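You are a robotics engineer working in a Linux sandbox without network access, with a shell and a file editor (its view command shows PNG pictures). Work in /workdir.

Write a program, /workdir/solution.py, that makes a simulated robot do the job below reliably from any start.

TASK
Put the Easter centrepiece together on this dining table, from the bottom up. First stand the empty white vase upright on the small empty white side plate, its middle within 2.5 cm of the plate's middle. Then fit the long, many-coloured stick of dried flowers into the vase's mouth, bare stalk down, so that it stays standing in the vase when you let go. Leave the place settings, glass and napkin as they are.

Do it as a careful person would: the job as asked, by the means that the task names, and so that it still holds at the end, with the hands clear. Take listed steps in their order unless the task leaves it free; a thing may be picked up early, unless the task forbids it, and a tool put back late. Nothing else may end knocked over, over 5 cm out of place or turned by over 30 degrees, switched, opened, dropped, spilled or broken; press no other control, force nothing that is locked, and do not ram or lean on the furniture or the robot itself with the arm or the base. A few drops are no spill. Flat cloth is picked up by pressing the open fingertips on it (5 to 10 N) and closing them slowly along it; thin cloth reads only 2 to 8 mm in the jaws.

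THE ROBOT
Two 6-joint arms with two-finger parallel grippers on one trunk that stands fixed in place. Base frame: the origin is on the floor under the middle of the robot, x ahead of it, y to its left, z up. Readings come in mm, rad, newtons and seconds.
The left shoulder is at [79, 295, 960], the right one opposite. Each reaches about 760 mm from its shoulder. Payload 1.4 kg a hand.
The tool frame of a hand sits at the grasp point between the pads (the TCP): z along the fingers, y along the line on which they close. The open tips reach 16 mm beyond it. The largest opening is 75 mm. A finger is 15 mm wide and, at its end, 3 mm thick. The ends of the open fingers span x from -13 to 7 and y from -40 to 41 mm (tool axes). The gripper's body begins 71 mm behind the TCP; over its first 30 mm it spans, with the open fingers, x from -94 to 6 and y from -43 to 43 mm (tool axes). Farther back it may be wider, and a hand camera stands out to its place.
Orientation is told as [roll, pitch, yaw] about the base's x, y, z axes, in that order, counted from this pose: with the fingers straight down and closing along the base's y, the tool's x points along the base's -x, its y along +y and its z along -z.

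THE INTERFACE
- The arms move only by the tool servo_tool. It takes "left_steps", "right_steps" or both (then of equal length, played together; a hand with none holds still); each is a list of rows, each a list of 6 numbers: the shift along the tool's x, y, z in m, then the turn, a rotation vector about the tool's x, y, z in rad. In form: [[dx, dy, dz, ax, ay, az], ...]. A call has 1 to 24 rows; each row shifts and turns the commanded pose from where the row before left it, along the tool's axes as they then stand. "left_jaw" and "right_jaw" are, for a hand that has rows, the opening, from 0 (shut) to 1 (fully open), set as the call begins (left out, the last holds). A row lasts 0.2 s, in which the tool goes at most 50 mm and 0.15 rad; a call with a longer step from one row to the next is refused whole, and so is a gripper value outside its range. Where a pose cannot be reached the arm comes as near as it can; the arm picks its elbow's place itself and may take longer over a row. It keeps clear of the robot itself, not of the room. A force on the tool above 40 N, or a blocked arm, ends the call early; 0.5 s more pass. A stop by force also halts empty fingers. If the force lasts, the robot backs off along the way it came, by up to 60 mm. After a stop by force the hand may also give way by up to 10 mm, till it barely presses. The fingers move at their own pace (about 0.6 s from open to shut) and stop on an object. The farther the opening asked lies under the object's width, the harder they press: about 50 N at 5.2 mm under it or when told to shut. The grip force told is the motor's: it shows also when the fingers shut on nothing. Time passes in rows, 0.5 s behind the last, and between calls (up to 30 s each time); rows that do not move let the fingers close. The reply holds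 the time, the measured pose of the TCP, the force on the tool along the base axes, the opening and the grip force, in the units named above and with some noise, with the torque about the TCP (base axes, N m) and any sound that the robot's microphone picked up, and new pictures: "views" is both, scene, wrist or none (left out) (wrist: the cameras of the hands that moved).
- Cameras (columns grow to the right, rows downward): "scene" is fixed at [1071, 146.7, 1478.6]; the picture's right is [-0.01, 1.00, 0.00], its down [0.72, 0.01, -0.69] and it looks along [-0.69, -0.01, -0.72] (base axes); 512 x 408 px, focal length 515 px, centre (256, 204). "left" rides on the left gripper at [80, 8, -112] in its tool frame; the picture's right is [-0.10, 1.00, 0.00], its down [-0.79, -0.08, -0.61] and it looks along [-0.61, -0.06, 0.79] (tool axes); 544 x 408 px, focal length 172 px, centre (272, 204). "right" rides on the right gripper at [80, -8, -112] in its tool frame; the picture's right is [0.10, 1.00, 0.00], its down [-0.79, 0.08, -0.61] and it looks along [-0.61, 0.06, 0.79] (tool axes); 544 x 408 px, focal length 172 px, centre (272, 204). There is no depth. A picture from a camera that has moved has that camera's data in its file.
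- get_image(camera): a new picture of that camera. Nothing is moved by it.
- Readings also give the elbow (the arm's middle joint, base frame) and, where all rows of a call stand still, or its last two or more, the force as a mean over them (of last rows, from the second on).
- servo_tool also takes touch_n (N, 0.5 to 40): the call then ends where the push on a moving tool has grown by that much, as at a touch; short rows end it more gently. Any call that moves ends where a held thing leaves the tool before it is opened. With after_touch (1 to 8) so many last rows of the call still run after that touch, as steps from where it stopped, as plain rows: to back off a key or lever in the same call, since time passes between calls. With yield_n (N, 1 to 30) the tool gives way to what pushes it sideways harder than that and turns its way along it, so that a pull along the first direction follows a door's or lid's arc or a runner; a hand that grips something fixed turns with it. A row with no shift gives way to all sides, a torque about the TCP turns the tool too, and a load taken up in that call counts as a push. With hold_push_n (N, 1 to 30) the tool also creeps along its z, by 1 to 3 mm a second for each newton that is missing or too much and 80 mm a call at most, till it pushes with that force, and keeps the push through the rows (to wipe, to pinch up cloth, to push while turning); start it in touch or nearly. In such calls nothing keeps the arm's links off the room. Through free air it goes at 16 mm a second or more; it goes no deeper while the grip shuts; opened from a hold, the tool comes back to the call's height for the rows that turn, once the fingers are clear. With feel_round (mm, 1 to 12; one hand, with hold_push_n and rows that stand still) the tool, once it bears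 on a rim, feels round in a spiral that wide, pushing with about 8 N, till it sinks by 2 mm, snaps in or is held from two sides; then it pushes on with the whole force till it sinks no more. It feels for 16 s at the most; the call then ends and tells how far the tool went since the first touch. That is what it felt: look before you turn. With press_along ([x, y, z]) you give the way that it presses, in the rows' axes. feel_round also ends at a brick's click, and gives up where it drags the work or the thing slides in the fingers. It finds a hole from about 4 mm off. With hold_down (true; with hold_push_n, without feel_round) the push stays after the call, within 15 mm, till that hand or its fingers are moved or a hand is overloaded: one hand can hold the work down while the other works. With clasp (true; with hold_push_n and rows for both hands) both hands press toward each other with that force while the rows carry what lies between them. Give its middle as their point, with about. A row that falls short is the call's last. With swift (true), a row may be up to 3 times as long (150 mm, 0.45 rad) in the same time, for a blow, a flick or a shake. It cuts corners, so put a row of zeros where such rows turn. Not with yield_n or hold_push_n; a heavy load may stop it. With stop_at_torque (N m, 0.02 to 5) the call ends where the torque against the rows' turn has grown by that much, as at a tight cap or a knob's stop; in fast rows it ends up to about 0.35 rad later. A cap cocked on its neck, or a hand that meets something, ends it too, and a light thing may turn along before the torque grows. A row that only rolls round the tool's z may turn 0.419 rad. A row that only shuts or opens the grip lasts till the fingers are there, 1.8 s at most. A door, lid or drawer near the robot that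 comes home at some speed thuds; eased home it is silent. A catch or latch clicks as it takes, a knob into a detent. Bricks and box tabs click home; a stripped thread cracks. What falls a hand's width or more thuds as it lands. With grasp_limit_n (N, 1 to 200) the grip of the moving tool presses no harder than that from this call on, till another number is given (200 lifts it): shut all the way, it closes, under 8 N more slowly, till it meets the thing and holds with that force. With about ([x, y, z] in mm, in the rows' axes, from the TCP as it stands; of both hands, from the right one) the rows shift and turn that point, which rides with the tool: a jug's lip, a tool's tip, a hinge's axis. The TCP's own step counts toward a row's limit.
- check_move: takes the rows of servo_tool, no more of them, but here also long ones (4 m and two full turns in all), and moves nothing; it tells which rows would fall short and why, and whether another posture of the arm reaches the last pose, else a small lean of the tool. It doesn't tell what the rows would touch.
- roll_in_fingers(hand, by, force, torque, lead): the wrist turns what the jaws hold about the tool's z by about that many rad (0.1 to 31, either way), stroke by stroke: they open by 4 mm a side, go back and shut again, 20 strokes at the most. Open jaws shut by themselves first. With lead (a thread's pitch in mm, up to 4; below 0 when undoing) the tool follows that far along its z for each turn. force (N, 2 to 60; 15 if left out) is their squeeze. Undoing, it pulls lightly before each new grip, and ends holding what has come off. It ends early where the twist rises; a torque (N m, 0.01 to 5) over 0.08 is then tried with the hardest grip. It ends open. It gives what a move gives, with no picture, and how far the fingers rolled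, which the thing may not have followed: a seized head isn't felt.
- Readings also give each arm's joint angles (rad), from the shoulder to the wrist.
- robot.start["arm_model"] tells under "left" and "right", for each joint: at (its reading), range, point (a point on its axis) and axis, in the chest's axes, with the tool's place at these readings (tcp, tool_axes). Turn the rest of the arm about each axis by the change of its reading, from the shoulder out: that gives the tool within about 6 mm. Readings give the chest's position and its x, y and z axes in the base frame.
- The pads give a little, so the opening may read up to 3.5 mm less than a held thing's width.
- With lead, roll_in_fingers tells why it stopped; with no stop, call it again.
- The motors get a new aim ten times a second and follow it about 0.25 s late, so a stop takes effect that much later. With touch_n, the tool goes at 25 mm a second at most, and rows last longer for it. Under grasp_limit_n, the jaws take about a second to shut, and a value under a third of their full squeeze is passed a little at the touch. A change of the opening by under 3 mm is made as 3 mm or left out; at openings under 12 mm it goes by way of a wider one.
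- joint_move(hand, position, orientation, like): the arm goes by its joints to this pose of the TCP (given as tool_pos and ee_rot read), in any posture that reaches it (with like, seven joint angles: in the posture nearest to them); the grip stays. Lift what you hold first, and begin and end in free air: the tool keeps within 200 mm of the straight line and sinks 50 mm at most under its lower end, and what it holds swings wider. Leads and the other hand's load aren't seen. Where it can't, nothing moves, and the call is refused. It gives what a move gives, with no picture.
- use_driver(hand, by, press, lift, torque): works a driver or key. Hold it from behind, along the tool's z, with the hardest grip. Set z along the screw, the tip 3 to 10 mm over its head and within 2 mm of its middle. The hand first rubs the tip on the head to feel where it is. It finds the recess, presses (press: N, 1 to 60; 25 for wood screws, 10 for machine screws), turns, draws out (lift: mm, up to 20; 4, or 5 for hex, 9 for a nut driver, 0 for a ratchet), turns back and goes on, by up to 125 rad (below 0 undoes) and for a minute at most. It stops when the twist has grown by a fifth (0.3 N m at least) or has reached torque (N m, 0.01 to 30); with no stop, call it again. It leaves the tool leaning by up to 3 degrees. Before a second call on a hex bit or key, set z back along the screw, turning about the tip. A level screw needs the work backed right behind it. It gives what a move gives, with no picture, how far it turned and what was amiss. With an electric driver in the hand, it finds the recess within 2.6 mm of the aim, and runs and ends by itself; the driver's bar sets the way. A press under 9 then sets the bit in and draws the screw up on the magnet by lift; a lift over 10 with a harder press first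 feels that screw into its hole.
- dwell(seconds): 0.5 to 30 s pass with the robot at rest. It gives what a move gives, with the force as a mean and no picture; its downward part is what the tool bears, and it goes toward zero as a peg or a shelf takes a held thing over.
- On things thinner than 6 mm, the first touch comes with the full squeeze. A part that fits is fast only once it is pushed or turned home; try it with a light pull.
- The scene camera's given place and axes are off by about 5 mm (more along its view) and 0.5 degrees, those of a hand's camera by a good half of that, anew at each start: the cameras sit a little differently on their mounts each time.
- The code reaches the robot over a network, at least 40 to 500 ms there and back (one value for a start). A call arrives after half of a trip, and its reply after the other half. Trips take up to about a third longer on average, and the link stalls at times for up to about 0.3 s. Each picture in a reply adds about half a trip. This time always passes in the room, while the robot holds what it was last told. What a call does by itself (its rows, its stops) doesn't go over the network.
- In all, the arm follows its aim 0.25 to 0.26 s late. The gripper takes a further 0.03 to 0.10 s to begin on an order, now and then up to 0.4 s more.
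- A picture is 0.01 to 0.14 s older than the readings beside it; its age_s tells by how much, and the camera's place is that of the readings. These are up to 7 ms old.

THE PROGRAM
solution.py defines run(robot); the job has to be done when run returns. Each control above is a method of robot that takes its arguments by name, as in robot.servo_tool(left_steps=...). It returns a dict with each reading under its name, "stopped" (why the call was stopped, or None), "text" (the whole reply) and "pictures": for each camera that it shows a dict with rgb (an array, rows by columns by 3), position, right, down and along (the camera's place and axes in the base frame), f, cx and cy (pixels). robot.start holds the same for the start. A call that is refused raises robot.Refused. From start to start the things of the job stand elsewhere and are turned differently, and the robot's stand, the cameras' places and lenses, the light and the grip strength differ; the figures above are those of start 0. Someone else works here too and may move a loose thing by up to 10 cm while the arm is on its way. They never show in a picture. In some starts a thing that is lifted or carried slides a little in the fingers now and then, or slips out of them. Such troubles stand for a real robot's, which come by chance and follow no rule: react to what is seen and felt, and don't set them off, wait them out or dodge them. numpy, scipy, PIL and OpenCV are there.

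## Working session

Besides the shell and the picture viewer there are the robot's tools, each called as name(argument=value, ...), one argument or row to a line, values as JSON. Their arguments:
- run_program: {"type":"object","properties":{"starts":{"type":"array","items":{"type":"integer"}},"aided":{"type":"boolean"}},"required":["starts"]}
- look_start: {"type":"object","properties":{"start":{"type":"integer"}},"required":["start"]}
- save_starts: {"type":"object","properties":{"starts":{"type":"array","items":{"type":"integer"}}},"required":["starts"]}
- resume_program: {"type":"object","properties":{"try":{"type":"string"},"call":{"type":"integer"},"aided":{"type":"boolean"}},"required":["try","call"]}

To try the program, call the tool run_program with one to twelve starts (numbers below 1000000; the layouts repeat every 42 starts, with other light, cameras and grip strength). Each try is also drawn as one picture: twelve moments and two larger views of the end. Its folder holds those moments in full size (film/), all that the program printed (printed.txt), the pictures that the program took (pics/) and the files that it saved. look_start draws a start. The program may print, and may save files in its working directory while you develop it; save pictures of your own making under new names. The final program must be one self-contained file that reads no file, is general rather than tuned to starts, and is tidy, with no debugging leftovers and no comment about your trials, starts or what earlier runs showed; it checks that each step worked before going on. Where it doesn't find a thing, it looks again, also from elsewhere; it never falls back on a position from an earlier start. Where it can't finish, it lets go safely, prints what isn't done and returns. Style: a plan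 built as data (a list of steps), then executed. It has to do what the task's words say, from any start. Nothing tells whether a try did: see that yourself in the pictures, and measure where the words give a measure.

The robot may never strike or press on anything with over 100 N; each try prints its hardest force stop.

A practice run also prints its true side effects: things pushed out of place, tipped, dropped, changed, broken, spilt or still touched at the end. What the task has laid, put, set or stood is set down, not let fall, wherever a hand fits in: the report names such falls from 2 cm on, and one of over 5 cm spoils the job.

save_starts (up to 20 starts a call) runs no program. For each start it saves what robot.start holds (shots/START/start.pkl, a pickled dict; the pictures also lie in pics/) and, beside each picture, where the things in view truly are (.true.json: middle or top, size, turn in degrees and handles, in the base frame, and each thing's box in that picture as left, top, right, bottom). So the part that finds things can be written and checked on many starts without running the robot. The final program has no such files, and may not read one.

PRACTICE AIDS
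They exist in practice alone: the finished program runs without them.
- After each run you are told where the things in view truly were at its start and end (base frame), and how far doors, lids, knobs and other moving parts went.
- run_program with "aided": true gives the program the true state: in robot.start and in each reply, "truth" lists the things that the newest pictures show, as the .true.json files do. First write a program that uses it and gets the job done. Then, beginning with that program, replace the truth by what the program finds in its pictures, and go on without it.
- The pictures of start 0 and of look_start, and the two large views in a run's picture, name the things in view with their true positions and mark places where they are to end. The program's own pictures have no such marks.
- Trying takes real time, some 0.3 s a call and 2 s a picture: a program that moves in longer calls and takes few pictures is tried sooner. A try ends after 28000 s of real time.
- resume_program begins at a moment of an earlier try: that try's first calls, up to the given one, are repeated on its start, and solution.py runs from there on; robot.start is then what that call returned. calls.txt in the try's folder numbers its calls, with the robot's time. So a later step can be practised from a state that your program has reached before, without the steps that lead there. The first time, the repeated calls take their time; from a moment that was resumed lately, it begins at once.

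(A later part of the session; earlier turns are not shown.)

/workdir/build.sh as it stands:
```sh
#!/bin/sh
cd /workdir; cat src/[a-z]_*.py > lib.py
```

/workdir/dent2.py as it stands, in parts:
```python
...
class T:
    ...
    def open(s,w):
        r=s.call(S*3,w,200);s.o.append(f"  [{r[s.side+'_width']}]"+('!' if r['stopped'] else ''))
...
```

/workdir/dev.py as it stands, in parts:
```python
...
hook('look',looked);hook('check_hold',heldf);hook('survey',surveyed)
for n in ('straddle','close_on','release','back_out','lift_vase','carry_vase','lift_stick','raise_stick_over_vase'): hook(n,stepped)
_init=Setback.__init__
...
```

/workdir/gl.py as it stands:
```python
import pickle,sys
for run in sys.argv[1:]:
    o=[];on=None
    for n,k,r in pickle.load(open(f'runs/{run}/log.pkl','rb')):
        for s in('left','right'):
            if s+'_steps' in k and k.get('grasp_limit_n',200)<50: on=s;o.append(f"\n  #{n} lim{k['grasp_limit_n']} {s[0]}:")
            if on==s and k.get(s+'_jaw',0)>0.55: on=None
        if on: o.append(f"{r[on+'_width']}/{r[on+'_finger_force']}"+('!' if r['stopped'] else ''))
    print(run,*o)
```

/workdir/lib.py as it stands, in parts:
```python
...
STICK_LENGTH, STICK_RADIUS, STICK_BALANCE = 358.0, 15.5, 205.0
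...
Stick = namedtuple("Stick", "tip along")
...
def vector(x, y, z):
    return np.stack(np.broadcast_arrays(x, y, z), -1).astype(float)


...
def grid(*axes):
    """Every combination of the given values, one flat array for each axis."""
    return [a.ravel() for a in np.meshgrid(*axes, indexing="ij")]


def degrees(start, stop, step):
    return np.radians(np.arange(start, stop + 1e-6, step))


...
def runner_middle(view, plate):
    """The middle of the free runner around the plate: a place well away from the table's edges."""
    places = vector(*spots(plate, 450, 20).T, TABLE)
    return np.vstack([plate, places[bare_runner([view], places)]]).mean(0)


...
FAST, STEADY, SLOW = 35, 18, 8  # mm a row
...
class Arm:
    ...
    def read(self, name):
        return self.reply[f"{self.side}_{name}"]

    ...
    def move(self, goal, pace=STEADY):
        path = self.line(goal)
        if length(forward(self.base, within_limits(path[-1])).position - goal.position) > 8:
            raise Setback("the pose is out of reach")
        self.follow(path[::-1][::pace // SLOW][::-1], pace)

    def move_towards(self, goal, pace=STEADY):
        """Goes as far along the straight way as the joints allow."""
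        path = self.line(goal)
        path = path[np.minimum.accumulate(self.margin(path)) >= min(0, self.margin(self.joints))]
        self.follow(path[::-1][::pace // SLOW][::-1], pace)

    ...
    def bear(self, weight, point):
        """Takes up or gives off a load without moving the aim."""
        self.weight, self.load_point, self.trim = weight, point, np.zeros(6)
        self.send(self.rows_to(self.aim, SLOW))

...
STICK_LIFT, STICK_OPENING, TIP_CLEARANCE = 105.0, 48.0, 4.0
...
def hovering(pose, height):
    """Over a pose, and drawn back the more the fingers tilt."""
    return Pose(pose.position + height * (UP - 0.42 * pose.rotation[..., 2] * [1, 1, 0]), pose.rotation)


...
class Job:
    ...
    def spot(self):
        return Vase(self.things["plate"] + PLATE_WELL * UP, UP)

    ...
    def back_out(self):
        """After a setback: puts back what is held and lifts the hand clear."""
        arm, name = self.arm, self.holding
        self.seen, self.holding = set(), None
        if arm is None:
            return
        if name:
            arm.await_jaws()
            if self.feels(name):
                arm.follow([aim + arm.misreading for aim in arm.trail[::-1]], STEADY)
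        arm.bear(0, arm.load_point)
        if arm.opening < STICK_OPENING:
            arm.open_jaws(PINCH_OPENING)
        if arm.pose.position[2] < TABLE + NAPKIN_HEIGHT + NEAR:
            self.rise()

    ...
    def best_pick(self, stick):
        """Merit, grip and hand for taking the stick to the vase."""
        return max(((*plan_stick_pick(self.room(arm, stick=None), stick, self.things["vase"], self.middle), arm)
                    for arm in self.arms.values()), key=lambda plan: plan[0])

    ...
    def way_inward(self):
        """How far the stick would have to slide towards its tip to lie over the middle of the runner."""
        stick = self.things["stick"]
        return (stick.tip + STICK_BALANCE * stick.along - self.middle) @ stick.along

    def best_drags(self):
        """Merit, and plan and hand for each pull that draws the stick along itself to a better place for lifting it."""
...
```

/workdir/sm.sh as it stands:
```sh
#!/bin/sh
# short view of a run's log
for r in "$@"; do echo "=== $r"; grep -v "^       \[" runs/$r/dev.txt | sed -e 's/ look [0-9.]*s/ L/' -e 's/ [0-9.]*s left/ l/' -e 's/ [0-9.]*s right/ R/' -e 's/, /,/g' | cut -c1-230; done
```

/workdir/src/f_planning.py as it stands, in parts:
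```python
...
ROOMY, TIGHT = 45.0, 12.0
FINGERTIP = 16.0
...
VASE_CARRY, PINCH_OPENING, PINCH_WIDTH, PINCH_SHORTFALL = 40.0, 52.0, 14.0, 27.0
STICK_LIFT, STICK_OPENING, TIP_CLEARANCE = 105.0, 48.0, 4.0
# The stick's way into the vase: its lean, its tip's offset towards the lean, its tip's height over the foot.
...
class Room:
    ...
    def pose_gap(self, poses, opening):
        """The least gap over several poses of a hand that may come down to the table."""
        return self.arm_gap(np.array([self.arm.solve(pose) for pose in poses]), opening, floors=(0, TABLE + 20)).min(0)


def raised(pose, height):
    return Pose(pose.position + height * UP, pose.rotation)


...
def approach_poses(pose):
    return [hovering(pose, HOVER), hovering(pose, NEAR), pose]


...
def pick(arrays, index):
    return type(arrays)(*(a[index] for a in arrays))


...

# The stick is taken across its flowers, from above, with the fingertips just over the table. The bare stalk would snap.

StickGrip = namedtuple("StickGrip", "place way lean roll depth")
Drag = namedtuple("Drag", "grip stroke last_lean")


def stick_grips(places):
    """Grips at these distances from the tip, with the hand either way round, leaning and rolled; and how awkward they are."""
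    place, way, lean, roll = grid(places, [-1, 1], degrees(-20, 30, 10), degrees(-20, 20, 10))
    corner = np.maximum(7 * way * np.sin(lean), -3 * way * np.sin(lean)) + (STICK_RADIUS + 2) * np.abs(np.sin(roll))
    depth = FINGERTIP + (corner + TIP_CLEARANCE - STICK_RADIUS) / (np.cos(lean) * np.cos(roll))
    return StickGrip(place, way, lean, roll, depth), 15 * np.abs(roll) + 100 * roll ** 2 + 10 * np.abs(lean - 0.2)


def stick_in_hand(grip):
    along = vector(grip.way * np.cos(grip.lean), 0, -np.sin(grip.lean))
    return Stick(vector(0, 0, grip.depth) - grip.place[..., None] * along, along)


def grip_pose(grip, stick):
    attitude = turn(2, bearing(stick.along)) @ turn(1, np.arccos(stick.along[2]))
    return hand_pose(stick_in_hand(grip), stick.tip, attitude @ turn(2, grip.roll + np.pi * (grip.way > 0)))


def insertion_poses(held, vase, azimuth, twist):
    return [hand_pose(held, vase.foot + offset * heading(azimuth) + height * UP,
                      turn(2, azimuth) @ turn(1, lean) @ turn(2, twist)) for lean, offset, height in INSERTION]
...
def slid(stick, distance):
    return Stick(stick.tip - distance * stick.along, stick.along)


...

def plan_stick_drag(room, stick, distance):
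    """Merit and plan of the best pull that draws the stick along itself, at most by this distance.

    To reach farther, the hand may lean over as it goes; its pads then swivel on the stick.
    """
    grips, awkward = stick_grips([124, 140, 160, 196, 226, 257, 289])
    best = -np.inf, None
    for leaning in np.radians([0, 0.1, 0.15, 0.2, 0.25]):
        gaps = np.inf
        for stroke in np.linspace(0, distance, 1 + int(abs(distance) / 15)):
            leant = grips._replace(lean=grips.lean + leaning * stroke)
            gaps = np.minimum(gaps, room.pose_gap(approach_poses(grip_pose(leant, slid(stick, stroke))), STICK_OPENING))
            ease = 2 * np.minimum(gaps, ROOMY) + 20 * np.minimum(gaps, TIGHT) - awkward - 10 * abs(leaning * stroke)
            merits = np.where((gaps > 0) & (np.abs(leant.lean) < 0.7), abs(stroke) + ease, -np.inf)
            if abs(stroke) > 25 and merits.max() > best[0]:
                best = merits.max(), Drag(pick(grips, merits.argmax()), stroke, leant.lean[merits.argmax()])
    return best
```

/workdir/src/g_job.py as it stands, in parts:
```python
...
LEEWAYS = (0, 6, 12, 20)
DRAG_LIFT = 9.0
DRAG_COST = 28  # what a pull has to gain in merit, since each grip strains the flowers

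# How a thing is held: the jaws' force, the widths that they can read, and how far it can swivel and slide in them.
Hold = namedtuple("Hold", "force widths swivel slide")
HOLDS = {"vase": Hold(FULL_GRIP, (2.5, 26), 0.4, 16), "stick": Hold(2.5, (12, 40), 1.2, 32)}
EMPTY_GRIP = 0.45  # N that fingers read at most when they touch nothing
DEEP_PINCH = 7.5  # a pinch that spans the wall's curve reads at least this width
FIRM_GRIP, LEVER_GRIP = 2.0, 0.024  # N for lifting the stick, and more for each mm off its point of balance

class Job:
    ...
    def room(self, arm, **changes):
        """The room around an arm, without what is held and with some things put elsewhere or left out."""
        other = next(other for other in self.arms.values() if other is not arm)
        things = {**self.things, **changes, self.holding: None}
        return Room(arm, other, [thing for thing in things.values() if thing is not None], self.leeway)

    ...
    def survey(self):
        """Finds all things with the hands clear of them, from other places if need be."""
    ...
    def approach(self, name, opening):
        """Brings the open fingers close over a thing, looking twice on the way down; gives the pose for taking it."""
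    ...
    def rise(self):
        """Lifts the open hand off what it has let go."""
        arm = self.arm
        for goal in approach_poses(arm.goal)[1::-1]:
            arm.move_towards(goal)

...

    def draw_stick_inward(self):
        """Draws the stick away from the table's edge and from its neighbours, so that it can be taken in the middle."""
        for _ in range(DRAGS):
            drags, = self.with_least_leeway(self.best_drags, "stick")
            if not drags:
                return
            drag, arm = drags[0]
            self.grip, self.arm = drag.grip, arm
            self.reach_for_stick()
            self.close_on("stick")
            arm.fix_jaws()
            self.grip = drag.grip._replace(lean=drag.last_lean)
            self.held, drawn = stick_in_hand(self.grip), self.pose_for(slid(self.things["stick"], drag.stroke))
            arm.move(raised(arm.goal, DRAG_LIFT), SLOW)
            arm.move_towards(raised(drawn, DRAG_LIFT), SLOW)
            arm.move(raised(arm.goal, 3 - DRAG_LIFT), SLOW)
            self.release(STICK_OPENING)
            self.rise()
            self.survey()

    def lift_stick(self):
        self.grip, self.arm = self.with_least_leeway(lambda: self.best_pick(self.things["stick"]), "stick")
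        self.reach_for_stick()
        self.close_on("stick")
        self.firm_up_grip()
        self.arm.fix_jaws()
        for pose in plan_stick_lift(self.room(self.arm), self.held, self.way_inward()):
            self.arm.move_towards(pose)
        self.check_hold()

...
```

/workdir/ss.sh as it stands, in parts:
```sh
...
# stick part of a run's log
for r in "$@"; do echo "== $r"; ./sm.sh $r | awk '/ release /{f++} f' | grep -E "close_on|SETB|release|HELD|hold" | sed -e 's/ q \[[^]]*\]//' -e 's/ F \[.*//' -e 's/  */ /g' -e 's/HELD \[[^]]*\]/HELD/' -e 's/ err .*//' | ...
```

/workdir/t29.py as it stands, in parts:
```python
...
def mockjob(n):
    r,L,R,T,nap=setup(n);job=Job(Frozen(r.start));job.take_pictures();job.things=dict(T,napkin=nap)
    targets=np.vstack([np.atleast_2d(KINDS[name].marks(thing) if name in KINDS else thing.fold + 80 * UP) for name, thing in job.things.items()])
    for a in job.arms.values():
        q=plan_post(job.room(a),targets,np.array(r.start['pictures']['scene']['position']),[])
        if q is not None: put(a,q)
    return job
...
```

```bash
cd /workdir && rm -rf src_v5 && cp -r src src_v5 && python3 - <<'E'
s=open('src/f_planning.py').read()
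a=s.index('# The stick is taken across its flowers');b=s.index('def grip_pose')
s=s[:a]+'''# The stick is taken across its flowers, from above, with the fingertips just over the table. The bare stalk would snap.
# To be drawn along the table it needs no grip: the fingertips ride on top of it.

StickGrip = namedtuple("StickGrip", "place way lean roll depth")
Drag = namedtuple("Drag", "first last stroke")


def stick_grips(places):
    """Grips at these distances from the tip, with the hand either way round, leaning and rolled; and their awkwardness.

    The depth tells how far the fingertips reach past the stick's axis.
    """
    place, way, lean, roll = grid(places, [-1, 1], degrees(-20, 30, 10), degrees(-20, 20, 10))
    depth = (STICK_RADIUS - TIP_CLEARANCE - (STICK_RADIUS + 2) * np.abs(np.sin(roll))) / np.cos(roll)
    return StickGrip(place, way, lean, roll, depth), 15 * np.abs(roll) + 100 * roll ** 2 + 10 * np.abs(lean - 0.2)


def stick_in_hand(grip):
    along = vector(grip.way * np.cos(grip.lean), 0, -np.sin(grip.lean))
    corner = np.maximum(7 * grip.way * np.sin(grip.lean), -3 * grip.way * np.sin(grip.lean))
    beyond = (corner - grip.depth) / np.cos(grip.lean)
    place = grip.place - np.maximum(beyond, 0) * np.sin(grip.lean)
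    return Stick(vector(0, 0, FINGERTIP + beyond) - place[..., None] * along, along)


'''+s[b:]
a=s.index('def plan_stick_drag')
s=s[:a]+'''def plan_stick_drag(room, stick, distance):
    """Merit and plan of the best pull that draws the stick along itself, at most by this distance.

    To reach farther, the hand may lean over as it goes.
    """
    grips, awkward = stick_grips([130, 145, 165, 196, 226, 257, 289])
    grips = grips._replace(depth=np.full_like(grips.depth, -np.sqrt(STICK_RADIUS ** 2 - (DRAG_OPENING / 2) ** 2)))
    best = -np.inf, None
    for leaning in np.radians([0, 0.1, 0.15, 0.2, 0.25]):
        gaps = np.inf
        for stroke in np.linspace(0, distance, 1 + int(abs(distance) / 15)):
            leant = grips._replace(lean=grips.lean + leaning * stroke)
            gaps = np.minimum(gaps, room.pose_gap(approach_poses(grip_pose(leant, slid(stick, stroke))), DRAG_OPENING))
            ease = 2 * np.minimum(gaps, ROOMY) + 20 * np.minimum(gaps, TIGHT) - awkward - 10 * abs(leaning * stroke)
            merits = np.where((gaps > 0) & (np.abs(leant.lean) < 0.7), abs(stroke) + ease, -np.inf)
            if abs(stroke) > 25 and merits.max() > best[0]:
                best = merits.max(), Drag(pick(grips, merits.argmax()), pick(leant, merits.argmax()), stroke)
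    return best
'''
s=s.replace("STICK_LIFT, STICK_OPENING, TIP_CLEARANCE = 105.0, 48.0, 4.0","STICK_LIFT, STICK_OPENING, DRAG_OPENING, TIP_CLEARANCE = 105.0, 48.0, 19.0, 4.0")
open('src/f_planning.py','w').write(s)

s=open('src/g_job.py').read()
s=s.replace("""DRAG_LIFT = 9.0
DRAG_COST = 28  # what a pull has to gain in merit, since each grip strains the flowers
""","""DRAG_PUSH, DRAG_SINK = 2.5, 3.0  # N and mm by which the fingertips bear on the stick that they draw
DRAG_COST = 12  # what a pull has to gain in merit
""")
a=s.index('            drag, arm = drags[0]');b=s.index('    def lift_stick')
s=s[:a]+'''            self.drag_stick(*drags[0])
            self.survey()

'''+s[b:]
s=s.replace('''    def draw_stick_inward(self):''','''    def drag_stick(self, drag, arm):
        self.arm, self.pose_for = arm, lambda stick: grip_pose(drag.first, stick)
        arm.move(raised(self.approach("stick", DRAG_OPENING), -DRAG_SINK), SLOW)
        arm.bear(-DRAG_PUSH, vector(0, 0, FINGERTIP))
        self.things["stick"] = slid(self.things["stick"], drag.stroke)
        arm.move_towards(raised(grip_pose(drag.last, self.things["stick"]), -DRAG_SINK), SLOW)
        arm.bear(0, arm.load_point)
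        self.rise()

    def draw_stick_inward(self):''')
open('src/g_job.py','w').write(s)
E
sh build.sh; cat t29.py | head -40; cat t36.py
```

```text
import sys,time
from lk import *
def mockjob(n):
    r,L,R,T,nap=setup(n);job=Job(Frozen(r.start));job.take_pictures();job.things=dict(T,napkin=nap)
    targets=np.vstack([np.atleast_2d(KINDS[name].marks(thing) if name in KINDS else thing.fold + 80 * UP) for name, thing in job.things.items()])
    for a in job.arms.values():
        q=plan_post(job.room(a),targets,np.array(r.start['pictures']['scene']['position']),[])
        if q is not None: put(a,q)
    return job
if __name__=='__main__':
  for n in map(int,sys.argv[1:]):
    job=mockjob(n);o=[]
    for a in job.arms.values():
        m,held,yaw=plan_pinch(job.room(a,vase=None),job.things['vase'],job.spot())
        if np.isfinite(m): o.append(f'vase {a.side} {m:.0f} side {-np.sign(held.foot[1]):.0f} tilt {np.degrees(np.arccos(-held.axis[2])):.0f} yaw {np.degrees(yaw):.0f}')
    m,g,a=job.best_pick(job.things['stick'])
    if np.isfinite(m): o.append(f'stick {a.side} {m:.0f} s {g.place} along {np.round(g.held.along,2).tolist()} spin {np.degrees(g.spin):.0f}')
    else:
        st=job.things['stick'];t0=time.time();m,g,D,a=job.best_drag();o.append(f'drag {time.time()-t0:.0f}s {m:.0f} {D} '+(f'{a.side} s {g.place} along {np.round(g.held.along,2).tolist()} spin {np.degrees(g.spin):.0f}' if g else ''))
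        for D in (40,80,120,160,200):
            m,g,a=job.best_pick(slid(st,D));o.append(f'\n  {D}: {m:.0f} '+(f'{a.side} s {g.place} along {np.round(g.held.along,2).tolist()} spin {np.degrees(g.spin):.0f}' if np.isfinite(m) else ''))
        for a in job.arms.values():
            m,g,D=plan_stick_drag(job.room(a,stick=None),st,120);o.append(f'\n drag {a.side} {m:.0f} {D} '+(f's {g.place} along {np.round(g.held.along,2).tolist()} spin {np.degrees(g.spin):.0f}' if np.isfinite(m) else ''))
    print(n,*o,flush=True)
from t29 import *
import lib
def gs(g): return f's{g.place} w{g.way} ln{np.degrees(g.lean):.0f} ro{np.degrees(g.roll):.0f} d{g.depth:.0f}'
for n in map(int,sys.argv[1:]):
    job=mockjob(n);job.things['vase']=job.spot();job.middle=runner_middle([v for v in job.views if v.camera=='scene'][0],job.things['plate']);o=[]
    lib.bare_runner0=getattr(lib,'bare_runner0',lib.bare_runner)
    st=job.things['stick'];lib.bare_runner=lambda views,p:(p-st.tip)@st.along<280
    t0=time.time();dr=job.best_drags();o.append(f'{time.time()-t0:.1f}s')
    for (g,D,ll),a in dr:
        gaps=[int(job.room(a,stick=None).pose_gap(approach_poses(grip_pose(g._replace(lean=g.lean+t*(ll-g.lean)),slid(job.things["stick"],t*D))),STICK_OPENING)) for t in np.linspace(0,1,6)]
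        o.append(f'| drag {D:.0f} {a.side[0]} gap {gaps} {gs(g)} ->{np.degrees(ll):.0f}');job.things['stick']=slid(job.things['stick'],D)
    lib.bare_runner=lib.bare_runner0
    m,g,a=job.best_pick(job.things['stick'])
    if g:
        P=grip_pose(g,job.things['stick'])
        o.append(f'| pick {a.side[0]} {m:.0f} {gs(g)} gap {job.room(a,stick=None).pose_gap([*approach_poses(P),hovering(P,STICK_LIFT)],STICK_OPENING):.0f} inward {job.way_inward():.0f}')
    print(n,*o,flush=True)
```

```bash
cd /workdir && sed -i 's/        if arm.opening < STICK_OPENING:/        if arm.opening < STICK_OPENING and arm.opening != DRAG_OPENING:/' src/g_job.py && sh build.sh && cat > t36.py <<'E'
from t29 import *
import lib
def gs(g): return f's{g.place} w{g.way} ln{np.degrees(g.lean):.0f} ro{np.degrees(g.roll):.0f}'
b0=lib.bare_runner
for n in map(int,sys.argv[1:]):
    lib.bare_runner=b0
    job=mockjob(n);job.things['vase']=job.spot();job.middle=runner_middle([v for v in job.views if v.camera=='scene'][0],job.things['plate']);o=[]
    st=job.things['stick'];lib.bare_runner=lambda views,p:(p-st.tip)@st.along<280
    t0=time.time();m,dr=job.best_drags();o.append(f'{time.time()-t0:.1f}s')
    for (g,gl,D),a in dr:
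        gaps=[int(job.room(a,stick=None).pose_gap(approach_poses(grip_pose(g._replace(lean=g.lean+t*(gl.lean-g.lean)),slid(job.things["stick"],t*D))),DRAG_OPENING)) for t in np.linspace(0,1,6)]
        o.append(f'| drag {D:.0f} {a.side[0]} gap {min(gaps)} {gs(g)}>{np.degrees(gl.lean):.0f}');job.things['stick']=slid(job.things['stick'],D)
    m,g,a=job.best_pick(job.things['stick'])
    if g:
        P=grip_pose(g,job.things['stick'])
        o.append(f'| pick {a.side[0]} {m:.0f} {gs(g)} gap {job.room(a,stick=None).pose_gap([*approach_poses(P),hovering(P,STICK_LIFT)],STICK_OPENING):.0f} in {job.way_inward():.0f}')
    print(n,*o,flush=True)
E
(timeout 560 python3 t36.py $(seq 0 20) > o3.txt 2>&1 &) ; timeout 560 python3 t36.py $(seq 21 41) > o4.txt 2>&1; sleep 15; cat o3.txt o4.txt
```

```text
0 2.0s | drag 210 l gap 26 s130 w1 ln-20 ro0>22 | pick l 72 s205 w-1 ln10 ro0 gap 36 in -7
1 2.0s | drag 240 l gap 21 s130 w1 ln-20 ro10>28 | pick l 74 s205 w-1 ln10 ro0 gap 39 in -12
2 1.8s | drag 210 l gap 21 s130 w1 ln-20 ro10>22 | pick l 55 s205 w1 ln20 ro0 gap 42 in -4
3 1.7s | drag 210 l gap 23 s130 w1 ln-20 ro20>12 | pick l 60 s205 w-1 ln10 ro0 gap 24 in 1
4 1.7s | drag 210 l gap 21 s130 w1 ln-20 ro10>22 | pick l 72 s205 w-1 ln10 ro0 gap 36 in -27
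5 1.8s | drag 210 l gap 21 s130 w1 ln-20 ro10>22 | pick l 55 s205 w1 ln20 ro0 gap 42 in 5
6 1.6s | drag 240 l gap 12 s130 w1 ln-10 ro20>38 | pick l 79 s205 w1 ln30 ro0 gap 46 in 2
7 1.7s | drag 210 l gap 21 s130 w1 ln-20 ro10>22 | pick l 72 s205 w-1 ln10 ro0 gap 36 in -29
8 1.6s | drag 210 l gap 21 s130 w1 ln-20 ro10>22 | pick l 72 s205 w-1 ln10 ro0 gap 36 in 3
9 1.6s | drag 195 l gap 12 s130 w1 ln-10 ro20>19 | pick l 32 s182 w-1 ln10 ro20 gap 28 in 31
10 1.6s | drag 210 l gap 23 s130 w1 ln-20 ro20>12 | pick l 60 s205 w-1 ln10 ro0 gap 24 in -4
11 1.5s | drag 195 l gap 12 s130 w1 ln-10 ro20>19 | pick l 33 s182 w-1 ln10 ro20 gap 28 in 4
12 1.7s | drag 210 l gap 21 s130 w1 ln-20 ro10>22 | pick l 72 s205 w-1 ln10 ro0 gap 36 in 4
13 1.7s | drag 210 l gap 21 s130 w1 ln-20 ro10>22 | pick l 72 s205 w-1 ln10 ro0 gap 36 in -27
14 1.7s | drag 210 l gap 21 s130 w1 ln-20 ro10>22 | pick l 72 s205 w-1 ln10 ro0 gap 36 in -22
15 1.9s | drag 240 l gap 21 s130 w1 ln-20 ro10>28 | pick l 74 s205 w-1 ln10 ro0 gap 39 in -21
16 1.7s | drag 210 l gap 21 s130 w1 ln-20 ro10>22 | pick l 72 s205 w-1 ln10 ro0 gap 36 in -6
17 1.8s | drag 240 l gap 21 s130 w1 ln-20 ro10>28 | pick l 74 s205 w-1 ln10 ro0 gap 39 in -10
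18 1.7s | drag 210 l gap 26 s130 w1 ln-20 ro0>22 | pick l 72 s205 w-1 ln10 ro0 gap 36 in -8
19 1.6s | drag 210 l gap 21 s130 w1 ln-20 ro10>22 | pick l 55 s205 w1 ln20 ro0 gap 42 in -25
20 1.6s | drag 210 l gap 21 s130 w1 ln-20 ro10>22 | pick l 72 s205 w-1 ln10 ro0 gap 36 in 6
21 1.8s | drag 210 l gap 21 s130 w1 ln-20 ro10>22 | pick l 72 s205 w-1 ln10 ro0 gap 36 in 1
22 1.9s | drag 210 l gap 26 s130 w1 ln-20 ro0>22 | pick l 73 s205 w-1 ln10 ro0 gap 36 in -21
23 1.9s | drag 210 l gap 26 s130 w1 ln-20 ro0>22 | pick l 72 s205 w-1 ln10 ro0 gap 36 in 4
24 1.8s | drag 210 l gap 26 s130 w1 ln-20 ro0>22 | pick l 73 s205 w-1 ln10 ro0 gap 36 in -4
25 1.7s | drag 210 l gap 21 s130 w1 ln-20 ro10>22 | pick l 72 s205 w-1 ln10 ro0 gap 36 in -9
26 1.8s | drag 210 l gap 21 s130 w1 ln-20 ro10>22 | pick l 55 s205 w1 ln20 ro0 gap 42 in -28
27 1.7s | drag 210 l gap 21 s130 w1 ln-20 ro10>22 | pick l 72 s205 w-1 ln10 ro0 gap 36 in 2
28 1.8s | drag 210 l gap 26 s130 w1 ln-20 ro0>22 | pick l 72 s205 w-1 ln10 ro0 gap 36 in -10
29 1.7s | drag 210 l gap 26 s130 w1 ln-20 ro0>22 | pick l 73 s205 w-1 ln10 ro0 gap 36 in 16
30 1.6s | drag 195 l gap 12 s130 w1 ln-10 ro20>19 | pick l 32 s182 w-1 ln10 ro20 gap 28 in 6
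31 1.6s | drag 210 l gap 21 s130 w1 ln-20 ro10>22 | pick l 72 s205 w-1 ln10 ro0 gap 36 in 8
32 1.9s | drag 240 l gap 21 s130 w1 ln-20 ro10>28 | pick l 58 s205 w1 ln20 ro0 gap 46 in -11
33 1.8s | drag 240 l gap 21 s130 w1 ln-20 ro10>28 | pick l 74 s205 w-1 ln10 ro0 gap 39 in -13
34 1.8s | drag 210 l gap 26 s130 w1 ln-20 ro0>22 | pick l 72 s205 w-1 ln10 ro0 gap 36 in 2
35 1.8s | drag 210 l gap 26 s130 w1 ln-20 ro0>22 | pick l 72 s205 w-1 ln10 ro0 gap 36 in 2
36 1.6s | drag 195 l gap 12 s130 w1 ln-10 ro20>19 | pick l 33 s182 w-1 ln10 ro20 gap 28 in 21
37 1.8s | drag 210 l gap 26 s130 w1 ln-20 ro0>22 | pick l 72 s205 w-1 ln10 ro0 gap 36 in -16
38 1.8s | drag 240 l gap 21 s130 w1 ln-20 ro10>28 | pick l 74 s205 w-1 ln10 ro0 gap 39 in -18
39 1.6s | drag 210 l gap 23 s130 w1 ln-20 ro20>12 | pick l 60 s205 w-1 ln10 ro0 gap 24 in -47
40 1.5s | drag 195 l gap 12 s130 w1 ln-10 ro20>19 | pick l 33 s182 w-1 ln10 ro20 gap 28 in 4
41 1.5s | drag 195 l gap 12 s130 w1 ln-10 ro20>19 | pick l 32 s182 w-1 ln10 ro20 gap 28 in -4
```

```bash
cd /workdir && sed -i 's/"stick": Hold(2.5, /"stick": Hold(1.7, /; s/^FIRM_GRIP, LEVER_GRIP = 2.0, 0.024/FIRM_GRIP, LEVER_GRIP = 0.9, 0.035/' src/g_job.py && sh build.sh && sed -i "s/'lift_stick','raise_stick_over_vase')/'lift_stick','raise_stick_over_vase','drag_stick')/" dev.py && cp dev.py solution.py && cat > dg.sh <<'E'
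#!/bin/sh
# drag and lift part of a run's log
for r in "$@"; do echo "== $r"; ./sm.sh $r | awk '/ release /{f++} f' | awk '/ L /{match($0,/stick [^|]*/);l=substr($0,RSTART,RLENGTH);if(w){print "   after",l;w=0}} /drag_stick/{print $1,"drag",l;w=1} /SETB|HELD|hold/{print}' | sed -e 's/  */ /g' -e 's/HELD \(\[[^]]*\]\) \[[^]]*\]/HELD \1/' -e '/HELD/s/ err .*//'; python3 gl.py $r | tail -n +2; done
E
chmod +x dg.sh
```

```text
(no output)
```

run_program(
  starts=[208,209,213,216,217,218],
  aided=true,
)

```text
start 208: the program ran to its end; ended at 196 s after 80 calls; force stops 0; side effects: none; picture: runs/095_start208/film.png
truly, at the start (base frame, mm): vase middle [716.0, 166.0, 820.0], turned 39.0 degrees; side plate middle [559.0, -64.0, 768.0], turned 135.0 degrees; dried flower palm middle [500.0, 12.0, 775.0], turned -135.0 degrees; soup spoon middle [277.0, 223.0, 766.0], turned -42.0 degrees; tall glass middle [423.0, 76.0, 828.0], turned 135.0 degrees; folded daffodil napkin middle [444.0, 45.0, 837.0], turned -133.0 degrees; soup plate middle [452.0, 322.0, 784.0], turned 126.0 degrees; boiled egg half middle [466.0, 309.0, 777.0], turned 39.0 degrees; glass charger plate middle [453.0, 325.0, 770.0], turned -154.0 degrees; sausage slice middle [457.0, 353.0, 773.0], turned 135.0 degrees
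truly, at the end (base frame, mm): vase middle [557.0, -66.0, 824.0], turned 26.0 degrees; side plate middle [559.0, -64.0, 768.0], turned 135.0 degrees; dried flower palm middle [588.0, -28.0, 930.0], turned 49.0 degrees; vase top [557.0, -66.0, 770.0], turned 26.0 degrees; boiled egg half middle [466.0, 309.0, 777.0], turned 39.0 degrees; soup plate middle [452.0, 322.0, 784.0], turned 126.0 degrees; glass charger plate middle [453.0, 325.0, 770.0], turned -154.0 degrees; sausage slice middle [457.0, 353.0, 773.0], turned 135.0 degrees; tall glass middle [423.0, 76.0, 828.0], turned 135.0 degrees; folded daffodil napkin middle [444.0, 45.0, 837.0], turned -133.0 degrees; fork middle [561.0, 498.0, 766.0], turned -48.0 degrees; soup spoon middle [277.0, 223.0, 766.0], turned -42.0 degrees; fork middle [753.0, -262.0, 766.0], turned 137.0 degrees; tall glass middle [859.0, 504.0, 828.0], turned 135.0 degrees; folded daffodil napkin middle [888.0, 485.0, 837.0], turned -140.0 degrees

start 209: the program ran to its end; ended at 200 s after 78 calls; force stops 0; side effects: none; picture: runs/095_start209/film.png
truly, at the start (base frame, mm): vase middle [716.0, 181.0, 820.0], turned -70.0 degrees; side plate middle [559.0, -64.0, 768.0], turned 135.0 degrees; dried flower palm middle [500.0, 12.0, 775.0], turned -135.0 degrees; soup spoon middle [277.0, 223.0, 766.0], turned -42.0 degrees; tall glass middle [423.0, 76.0, 828.0], turned 135.0 degrees; folded daffodil napkin middle [444.0, 45.0, 837.0], turned -133.0 degrees; soup plate middle [452.0, 322.0, 784.0], turned 126.0 degrees; boiled egg half middle [466.0, 309.0, 777.0], turned 39.0 degrees; glass charger plate middle [453.0, 325.0, 770.0], turned -154.0 degrees; sausage slice middle [457.0,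 353.0, 773.0], turned 135.0 degrees
truly, at the end (base frame, mm): vase middle [559.0, -67.0, 824.0], turned -72.0 degrees; side plate middle [559.0, -64.0, 768.0], turned 135.0 degrees; dried flower palm middle [592.0, -29.0, 930.0], turned 45.0 degrees; vase top [559.0, -67.0, 770.0], turned -72.0 degrees; boiled egg half middle [466.0, 309.0, 777.0], turned 39.0 degrees; soup plate middle [452.0, 322.0, 784.0], turned 126.0 degrees; glass charger plate middle [453.0, 325.0, 770.0], turned -154.0 degrees; sausage slice middle [457.0, 353.0, 773.0], turned 135.0 degrees; tall glass middle [423.0, 76.0, 828.0], turned 135.0 degrees; folded daffodil napkin middle [444.0, 45.0, 837.0], turned -133.0 degrees; fork middle [561.0, 498.0, 766.0], turned -48.0 degrees; soup spoon middle [277.0, 223.0, 766.0], turned -42.0 degrees; fork middle [753.0, -262.0, 766.0], turned 137.0 degrees; tall glass middle [859.0, 504.0, 828.0], turned 135.0 degrees; folded daffodil napkin middle [888.0, 485.0, 837.0], turned -140.0 degrees

start 213: the program ran to its end; ended at 963 s after 455 calls; force stops 1, the hardest at 47 N; side effects: none; picture: runs/095_start213/film.png
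truly, at the start (base frame, mm): vase middle [731.0, 263.0, 820.0], turned -29.0 degrees; side plate middle [523.0, -28.0, 768.0], turned 135.0 degrees; dried flower palm middle [464.0, 47.0, 775.0], turned -135.0 degrees; soup spoon middle [242.0, 258.0, 766.0], turned -42.0 degrees; tall glass middle [387.0, 111.0, 828.0], turned 135.0 degrees; folded daffodil napkin middle [409.0, 80.0, 837.0], turned -133.0 degrees; soup plate middle [417.0, 357.0, 784.0], turned 126.0 degrees; boiled egg half middle [430.0, 344.0, 777.0], turned 39.0 degrees; glass charger plate middle [417.0, 361.0, 770.0], turned -154.0 degrees; sausage slice middle [422.0, 388.0, 773.0], turned 135.0 degrees; fork middle [525.0, 534.0, 766.0], turned -48.0 degrees
truly, at the end (base frame, mm): vase middle [517.0, -41.0, 824.0], turned -106.0 degrees; side plate middle [514.0, -39.0, 768.0], turned 137.0 degrees; dried flower palm middle [562.0, -10.0, 926.0], turned 33.0 degrees; boiled egg half middle [443.0, 341.0, 777.0], turned 37.0 degrees; soup plate middle [429.0, 354.0, 784.0], turned 124.0 degrees; glass charger plate middle [450.0, 354.0, 770.0], turned -158.0 degrees; sausage slice middle [436.0, 385.0, 773.0], turned 133.0 degrees; soup spoon middle [242.0, 258.0, 766.0], turned -42.0 degrees; tall glass middle [387.0, 111.0, 828.0], turned 135.0 degrees; folded daffodil napkin middle [409.0, 80.0, 837.0], turned -133.0 degrees; fork middle [525.0, 534.0, 766.0], turned -48.0 degrees; fork middle [718.0, -226.0, 766.0], turned 137.0 degrees
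Setback: stopped in row 12 (left hand): the held thing left the tool; the commanded pose is now the measured one
Setback: stopped in row 10 (left hand): the held thing left the tool; the commanded pose is now the measured one
Setback: stopped in row 6 (left hand): the held thing left the tool; the commanded pose is now the measured one
Setback: stopped in row 3 (left hand): the held thing left the tool; the commanded pose is now the measured one
Setback: the fingers did not get down to the table
Setback: the fingers did not get down to the table
Setback: the stick is where no hand can take it
Setback: stopped in row 15 (left hand): the force on the tool passed its limit at 47 N (the readings are from after the stop); the commanded pose is now the measured one

start 216: the program ran to its end; ended at 240 s after 84 calls; force stops 0; side effects: none; picture: runs/095_start216/film.png
truly, at the start (base frame, mm): vase middle [726.0, 18.0, 820.0], turned -8.0 degrees; side plate middle [350.0, -40.0, 768.0], turned 90.0 degrees; dried flower palm middle [362.0, 55.0, 775.0], turned -180.0 degrees; vase top [726.0, 18.0, 766.0], turned -8.0 degrees; tall glass middle [352.0, 155.0, 828.0], turned 90.0 degrees; folded daffodil napkin middle [346.0, 117.0, 837.0], turned -178.0 degrees; fork middle [348.0, -317.0, 766.0], turned 92.0 degrees; soup spoon middle [353.0, 362.0, 766.0], turned -87.0 degrees; boiled egg half middle [548.0, 289.0, 777.0], turned -6.0 degrees; soup plate middle [547.0, 308.0, 784.0], turned 81.0 degrees; soup plate middle [552.0, -270.0, 784.0], turned -115.0 degrees; glass charger plate middle [550.0, -270.0, 770.0], turned 73.0 degrees; boiled egg half middle [549.0, -291.0, 777.0], turned -2.0 degrees; glass charger plate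 middle [550.0, 310.0, 770.0], turned 161.0 degrees; sausage slice middle [572.0, -252.0, 773.0], turned 90.0 degrees; sausage slice middle [573.0, 327.0, 773.0], turned 90.0 degrees
truly, at the end (base frame, mm): vase middle [352.0, -43.0, 824.0], turned -22.0 degrees; side plate middle [350.0, -40.0, 768.0], turned 90.0 degrees; dried flower palm middle [402.0, -25.0, 926.0], turned 20.0 degrees; vase top [352.0, -43.0, 770.0], turned -22.0 degrees; soup spoon middle [353.0, 362.0, 766.0], turned -87.0 degrees; fork middle [348.0, -317.0, 766.0], turned 92.0 degrees; tall glass middle [352.0, 155.0, 828.0], turned 90.0 degrees; folded daffodil napkin middle [346.0, 117.0, 837.0], turned -178.0 degrees; soup plate middle [547.0, 308.0, 784.0], turned 81.0 degrees; boiled egg half middle [548.0, 289.0, 777.0], turned -6.0 degrees; glass charger plate middle [550.0, 310.0, 770.0], turned 161.0 degrees; boiled egg half middle [549.0, -291.0, 777.0], turned -2.0 degrees; soup plate middle [552.0, -270.0, 784.0], turned -115.0 degrees; glass charger plate middle [550.0, -270.0, 770.0], turned 73.0 degrees; sausage slice middle [573.0, 327.0, 773.0], turned 90.0 degrees; sausage slice middle [572.0, -252.0, 773.0], turned 90.0 degrees

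start 217: the program ran to its end; ended at 261 s after 104 calls; force stops 0; side effects: none; picture: runs/095_start217/film.png
truly, at the start (base frame, mm): vase middle [654.0, 189.0, 820.0], turned -152.0 degrees; side plate middle [488.0, -64.0, 768.0], turned 135.0 degrees; dried flower palm middle [429.0, 12.0, 775.0], turned -135.0 degrees; folded daffodil napkin middle [374.0, 45.0, 837.0], turned -133.0 degrees; tall glass middle [352.0, 76.0, 828.0], turned 135.0 degrees; sausage slice middle [386.0, 353.0, 773.0], turned 135.0 degrees; soup plate middle [382.0, 322.0, 784.0], turned 126.0 degrees; glass charger plate middle [382.0, 325.0, 770.0], turned -154.0 degrees; boiled egg half middle [395.0, 309.0, 777.0], turned 39.0 degrees; fork middle [490.0, 498.0, 766.0], turned -48.0 degrees; soup spoon middle [206.0, 223.0, 766.0], turned -42.0 degrees; fork middle [682.0, -262.0, 766.0], turned 137.0 degrees
truly, at the end (base frame, mm): vase middle [489.0, -64.0, 824.0], turned 164.0 degrees; side plate middle [488.0, -64.0, 768.0], turned 135.0 degrees; dried flower palm middle [532.0, -31.0, 927.0], turned 37.0 degrees; vase top [489.0, -64.0, 770.0], turned 164.0 degrees; boiled egg half middle [395.0, 309.0, 777.0], turned 39.0 degrees; soup plate middle [382.0, 322.0, 784.0], turned 126.0 degrees; glass charger plate middle [382.0, 325.0, 770.0], turned -154.0 degrees; sausage slice middle [386.0, 353.0, 773.0], turned 135.0 degrees; tall glass middle [352.0, 76.0, 828.0], turned 135.0 degrees; folded daffodil napkin middle [374.0, 45.0, 837.0], turned -133.0 degrees; soup spoon middle [206.0, 223.0, 766.0], turned -42.0 degrees; fork middle [490.0, 498.0, 766.0], turned -48.0 degrees; fork middle [682.0, -262.0, 766.0], turned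 137.0 degrees
Setback: stopped in row 10 (left hand): the held thing left the tool; the commanded pose is now the measured one

start 218: the program ran to its end; ended at 275 s after 108 calls; force stops 0; side effects: none; picture: runs/095_start218/film.png
truly, at the start (base frame, mm): vase middle [644.0, 186.0, 820.0], turned -119.0 degrees; side plate middle [488.0, -64.0, 768.0], turned 135.0 degrees; dried flower palm middle [429.0, 12.0, 775.0], turned -135.0 degrees; folded daffodil napkin middle [374.0, 45.0, 837.0], turned -133.0 degrees; tall glass middle [352.0, 76.0, 828.0], turned 135.0 degrees; sausage slice middle [386.0, 353.0, 773.0], turned 135.0 degrees; soup plate middle [382.0, 322.0, 784.0], turned 126.0 degrees; glass charger plate middle [382.0, 325.0, 770.0], turned -154.0 degrees; boiled egg half middle [395.0, 309.0, 777.0], turned 39.0 degrees; soup spoon middle [206.0, 223.0, 766.0], turned -42.0 degrees; fork middle [490.0, 498.0, 766.0], turned -48.0 degrees
truly, at the end (base frame, mm): vase middle [489.0, -65.0, 824.0], turned -115.0 degrees; side plate middle [488.0, -64.0, 768.0], turned 135.0 degrees; dried flower palm middle [537.0, -41.0, 926.0], turned 24.0 degrees; boiled egg half middle [395.0, 309.0, 777.0], turned 39.0 degrees; soup plate middle [382.0, 322.0, 784.0], turned 126.0 degrees; glass charger plate middle [382.0, 325.0, 770.0], turned -154.0 degrees; sausage slice middle [386.0, 353.0, 773.0], turned 135.0 degrees; tall glass middle [352.0, 76.0, 828.0], turned 135.0 degrees; folded daffodil napkin middle [374.0, 45.0, 837.0], turned -133.0 degrees; fork middle [490.0, 498.0, 766.0], turned -48.0 degrees; fork middle [682.0, -262.0, 766.0], turned 137.0 degrees; soup spoon middle [206.0, 223.0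, 766.0], turned -42.0 degrees; tall glass middle [789.0, 504.0, 828.0], turned 135.0 degrees; folded daffodil napkin middle [817.0, 485.0, 837.0], turned -140.0 degrees; sausage slice middle [794.0, -57.0, 773.0], turned 135.0 degrees
Setback: the vase is no longer where it was
```

```bash
cd /workdir && ./dg.sh $(ls runs | grep ^095)
```

```text
== 095_start208
#46 drag stick 0.79 [496,13,776] err [-4,1,0] 
 after stick 0.80 [663,170,776] err [-3,0,0] 
 hold [202,0,46] [-0.98,0.0,-0.17] tilt 22
 HELD [0.63 0.32 0.48] [ 1. -0. -0. -0. 1. 0.] s 208 w 27.2 tilt 89 [652,168,872]
 HELD [0.75 0.14 0.3 ] [-0. 0. 2. -3. -1. -1.] s 208 w 27.2 tilt 12 [572,-43,1093]
 HELD [0.78 0.32 0.28] [-3. 0. 3. -1. 1. -0.] s 205 w 27.4 tilt 18 [578,-38,1005]
  #58 lim1.7 l: 27.2/2.0 27.2/1.9 27.2/1.2 27.2/1.9 27.2/1.7 27.2/1.3 27.2/1.6 27.2/1.3 27.2/1.4 27.2/1.3 27.2/1.5 27.2/2.0 27.4/1.5 27.4/1.1 27.2/0.5
== 095_start209
#43 drag stick 0.72 [499,12,776] err [-1,0,0] 
 after stick 0.74 [671,172,776] err [1,0,0] 
 hold [202,0,46] [-0.98,0.0,-0.17] tilt 22
 HELD [0.66 0.3 0.46] [ 2. -0. 2. -1. 3. -1.] s 209 w 25.4 tilt 89 [649,160,871]
 HELD [0.81 0.17 0.3 ] [-1. -0. 3. -0. -1. -1.] s 209 w 25.4 tilt 12 [582,-46,1094]
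 HELD [0.76 0.38 0.27] [-4. -0. 4. -2. 2. -1.] s 206 w 25.4 tilt 18 [583,-43,1005]
  #55 lim1.7 l: 25.4/3.1 25.4/2.5 25.4/3.1 25.4/3.0 25.4/3.3 25.4/3.0 25.4/2.6 25.4/2.7 25.4/3.1 25.4/3.3 25.4/2.9 25.4/3.3 25.4/3.5 25.4/3.5 25.4/2.8 25.2/2.2
== 095_start213
#128 drag stick 0.73 [462,41,776] err [2,-9,0] 
 after stick 0.74 [608,179,776] err [2,-9,2] 
#142 drag stick 0.75 [608,180,776] err [2,-8,2] 
 after stick 0.76 [633,198,776] err [3,-9,2] 
 hold [-214,0,87] [0.94,0.0,-0.34] tilt 22
 HELD [0.68 0.05 0.18] [ 1. -0. 3. 1. 1. 4.] s 231 w 28.8 tilt 91 [619,195,880]
 SETBACK stopped in row 3 (left hand): the held thing left the tool; the commanded pose is now the measured one
#188 drag stick 0.72 [636,123,776] 
 after stick 0.75 [636,123,776] 
 SETBACK the fingers did not get down to the table
#217 drag stick 0.73 [637,123,776] 
 after stick 0.72 [637,123,776] 
#232 drag stick 0.71 [637,123,776] 
 after stick 0.72 [637,123,776] 
#248 drag stick 0.73 [637,123,776] 
 after stick 0.73 [637,122,776] 
#264 drag stick 0.72 [637,122,776] 
 after stick 0.73 [637,123,776] 
 SETBACK the fingers did not get down to the table
#294 drag stick 0.72 [637,122,776] 
 after stick 0.72 [637,123,776] 
#310 drag stick 0.72 [637,122,776] 
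 after stick 0.72 [637,123,776] 
#326 drag stick 0.72 [637,122,776] 
 after stick 0.72 [637,123,776] 
#342 drag stick 0.72 [637,123,776] 
 after stick 0.72 [637,122,776] 
 SETBACK the stick is where no hand can take it
#361 drag stick 0.72 [637,123,776] 
 after stick 0.72 [637,123,776] 
#377 drag stick 0.72 [637,122,776] 
 after stick 0.72 [637,122,776] 
#393 drag stick 0.72 [637,122,776] 
 after stick 0.73 [637,122,776] 
 SETBACK stopped in row 15 (left hand): the force on the tool passed its limit at 47 N (the readings are from after the stop); the commanded pose is now the measured one
#416 drag stick 0.71 [636,122,776] 
 after stick 0.71 [638,145,776] err [2,-8,0] 
 hold [171,0,-50] [-0.94,0.0,0.34] tilt 28
 HELD [0.57 0.13 0.51] [-5. 0. -1. -2. -0. 1.] s 174 w 25.1 tilt 89 [616,158,871]
 HELD [0.51 0.12 0.5 ] [-0. -0. 0. -6. 1. -2.] s 174 w 25.1 tilt 13 [545,-24,1089]
 HELD [0.44 0.15 0.48] [-1. -0. 1. -1. -1. -1.] s 172 w 25.1 tilt 19 [551,-18,996]
  #154 lim1.7 l: 28.8/3.6 28.8/3.2 28.8/3.5 28.8/3.3 28.8/3.4 28.8/2.7 28.8/3.1 28.8/2.9 28.7/3.0! 28.7/3.1 28.8/3.7 28.8/3.2 28.8/2.7 28.8/2.9 28.8/2.9 28.8/2.9 
  #428 lim1.7 l: 26.5/1.6 26.5/0.7 31.4/0.0 31.4/0.1 31.4/0.0 
  #433 lim1.7 l: 25.1/2.4 25.1/2.4 25.1/2.4 25.1/1.9 25.1/2.8 25.1/2.3 25.1/2.2 25.1/3.0 25.1/2.4 25.1/2.3 25.1/2.2 25.1/2.5 25.1/1.9 25.1/2.2 25.1/2.2
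== 095_start216
#46 drag stick 0.60 [359,45,776] err [-3,-10,0] 
 after stick 0.65 [586,43,776] err [-1,-9,0] 
 hold [-193,0,80] [0.94,0.0,-0.34] tilt 22
 HELD [0.47 0.49 0.47] [ -2. 0. -0. -10. -4. 3.] s 210 w 26.7 tilt 90 [583,44,885]
 HELD [0.34 0.03 0.5 ] [-2. -0. 4. -4. -6. -2.] s 213 w 26.7 tilt 13 [405,-33,1086]
 HELD [0.46 0.02 0.56] [-0. -0. 2. -1. -1. -1.] s 214 w 26.7 tilt 12 [376,-34,1092]
 HELD [0.2 0.11 0.56] [ 1. -0. 0. -9. 0. -0.] s 213 w 26.7 tilt 20 [381,-30,1005]
  #58 lim1.7 l: 26.7/4.2 26.7/3.9 26.7/4.2 26.7/5.0 26.7/4.9 26.7/4.3 26.7/4.9 26.7/4.7 26.7/4.5 26.7/4.4 26.7/4.6 26.7/4.7 26.7/5.0 26.7/4.5 26.7/4.7 26.7/4.7 26.7/4.5 26.7/4.5
== 095_start217
#67 drag stick 0.66 [428,8,776] err [-1,-4,0] 
 after stick 0.77 [568,146,776] err [-1,-5,0] 
 hold [205,0,7] [-1.0,0.0,-0.0] tilt 10
 HELD [0.49 0.32 0.49] [-1. -0. -2. -1. 1. 0.] s 204 w 26.9 tilt 90 [571,155,881]
 HELD [0.37 0.11 0.35] [ 1. 0. 0. -4. 2. -2.] s 205 w 26.7 tilt 11 [507,-40,1097]
 HELD [0.44 0.18 0.37] [ 0. -0. 1. -1. -2. 2.] s 205 w 26.7 tilt 18 [511,-43,1010]
  #81 lim1.7 l: 26.9/4.0 26.9/4.1 26.9/4.1 26.9/4.4 26.9/4.5 26.9/4.0 26.9/4.1 26.9/4.0 26.8/3.8 26.7/1.9 26.7/2.7 26.7/2.9 26.7/2.9 26.7/3.7 26.7/2.8 26.7/2.1
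== 095_start218
#59 drag stick 0.62 [430,12,776] err [1,0,0] 
 after stick 0.84 [561,144,776] err [1,0,0] 
#74 drag stick 0.82 [560,145,776] err [0,1,0] 
 after stick 0.85 [578,160,776] err [0,1,0] 
 hold [205,0,7] [-1.0,0.0,-0.0] tilt 10
 HELD [0.67 0.31 0.5 ] [-1. -0. -2. -1. 1. -2.] s 204 w 28.8 tilt 90 [579,168,877]
 HELD [0.43 0.11 0.37] [-0. 0. -0. -1. 2. -3.] s 204 w 28.8 tilt 11 [516,-44,1097]
 HELD [0.48 0.2 0.36] [-0. 0. 0. -1. -1. 4.] s 204 w 28.8 tilt 18 [520,-45,1006]
  #86 lim1.7 l: 28.8/1.2 28.8/1.8 28.8/1.9 28.8/1.5 28.8/1.9 28.8/1.9 28.8/1.8 28.8/1.6 29.0/1.2 28.8/1.4 28.8/1.3 28.8/1.4 28.8/2.2 28.8/1.8 28.8/1.6
```

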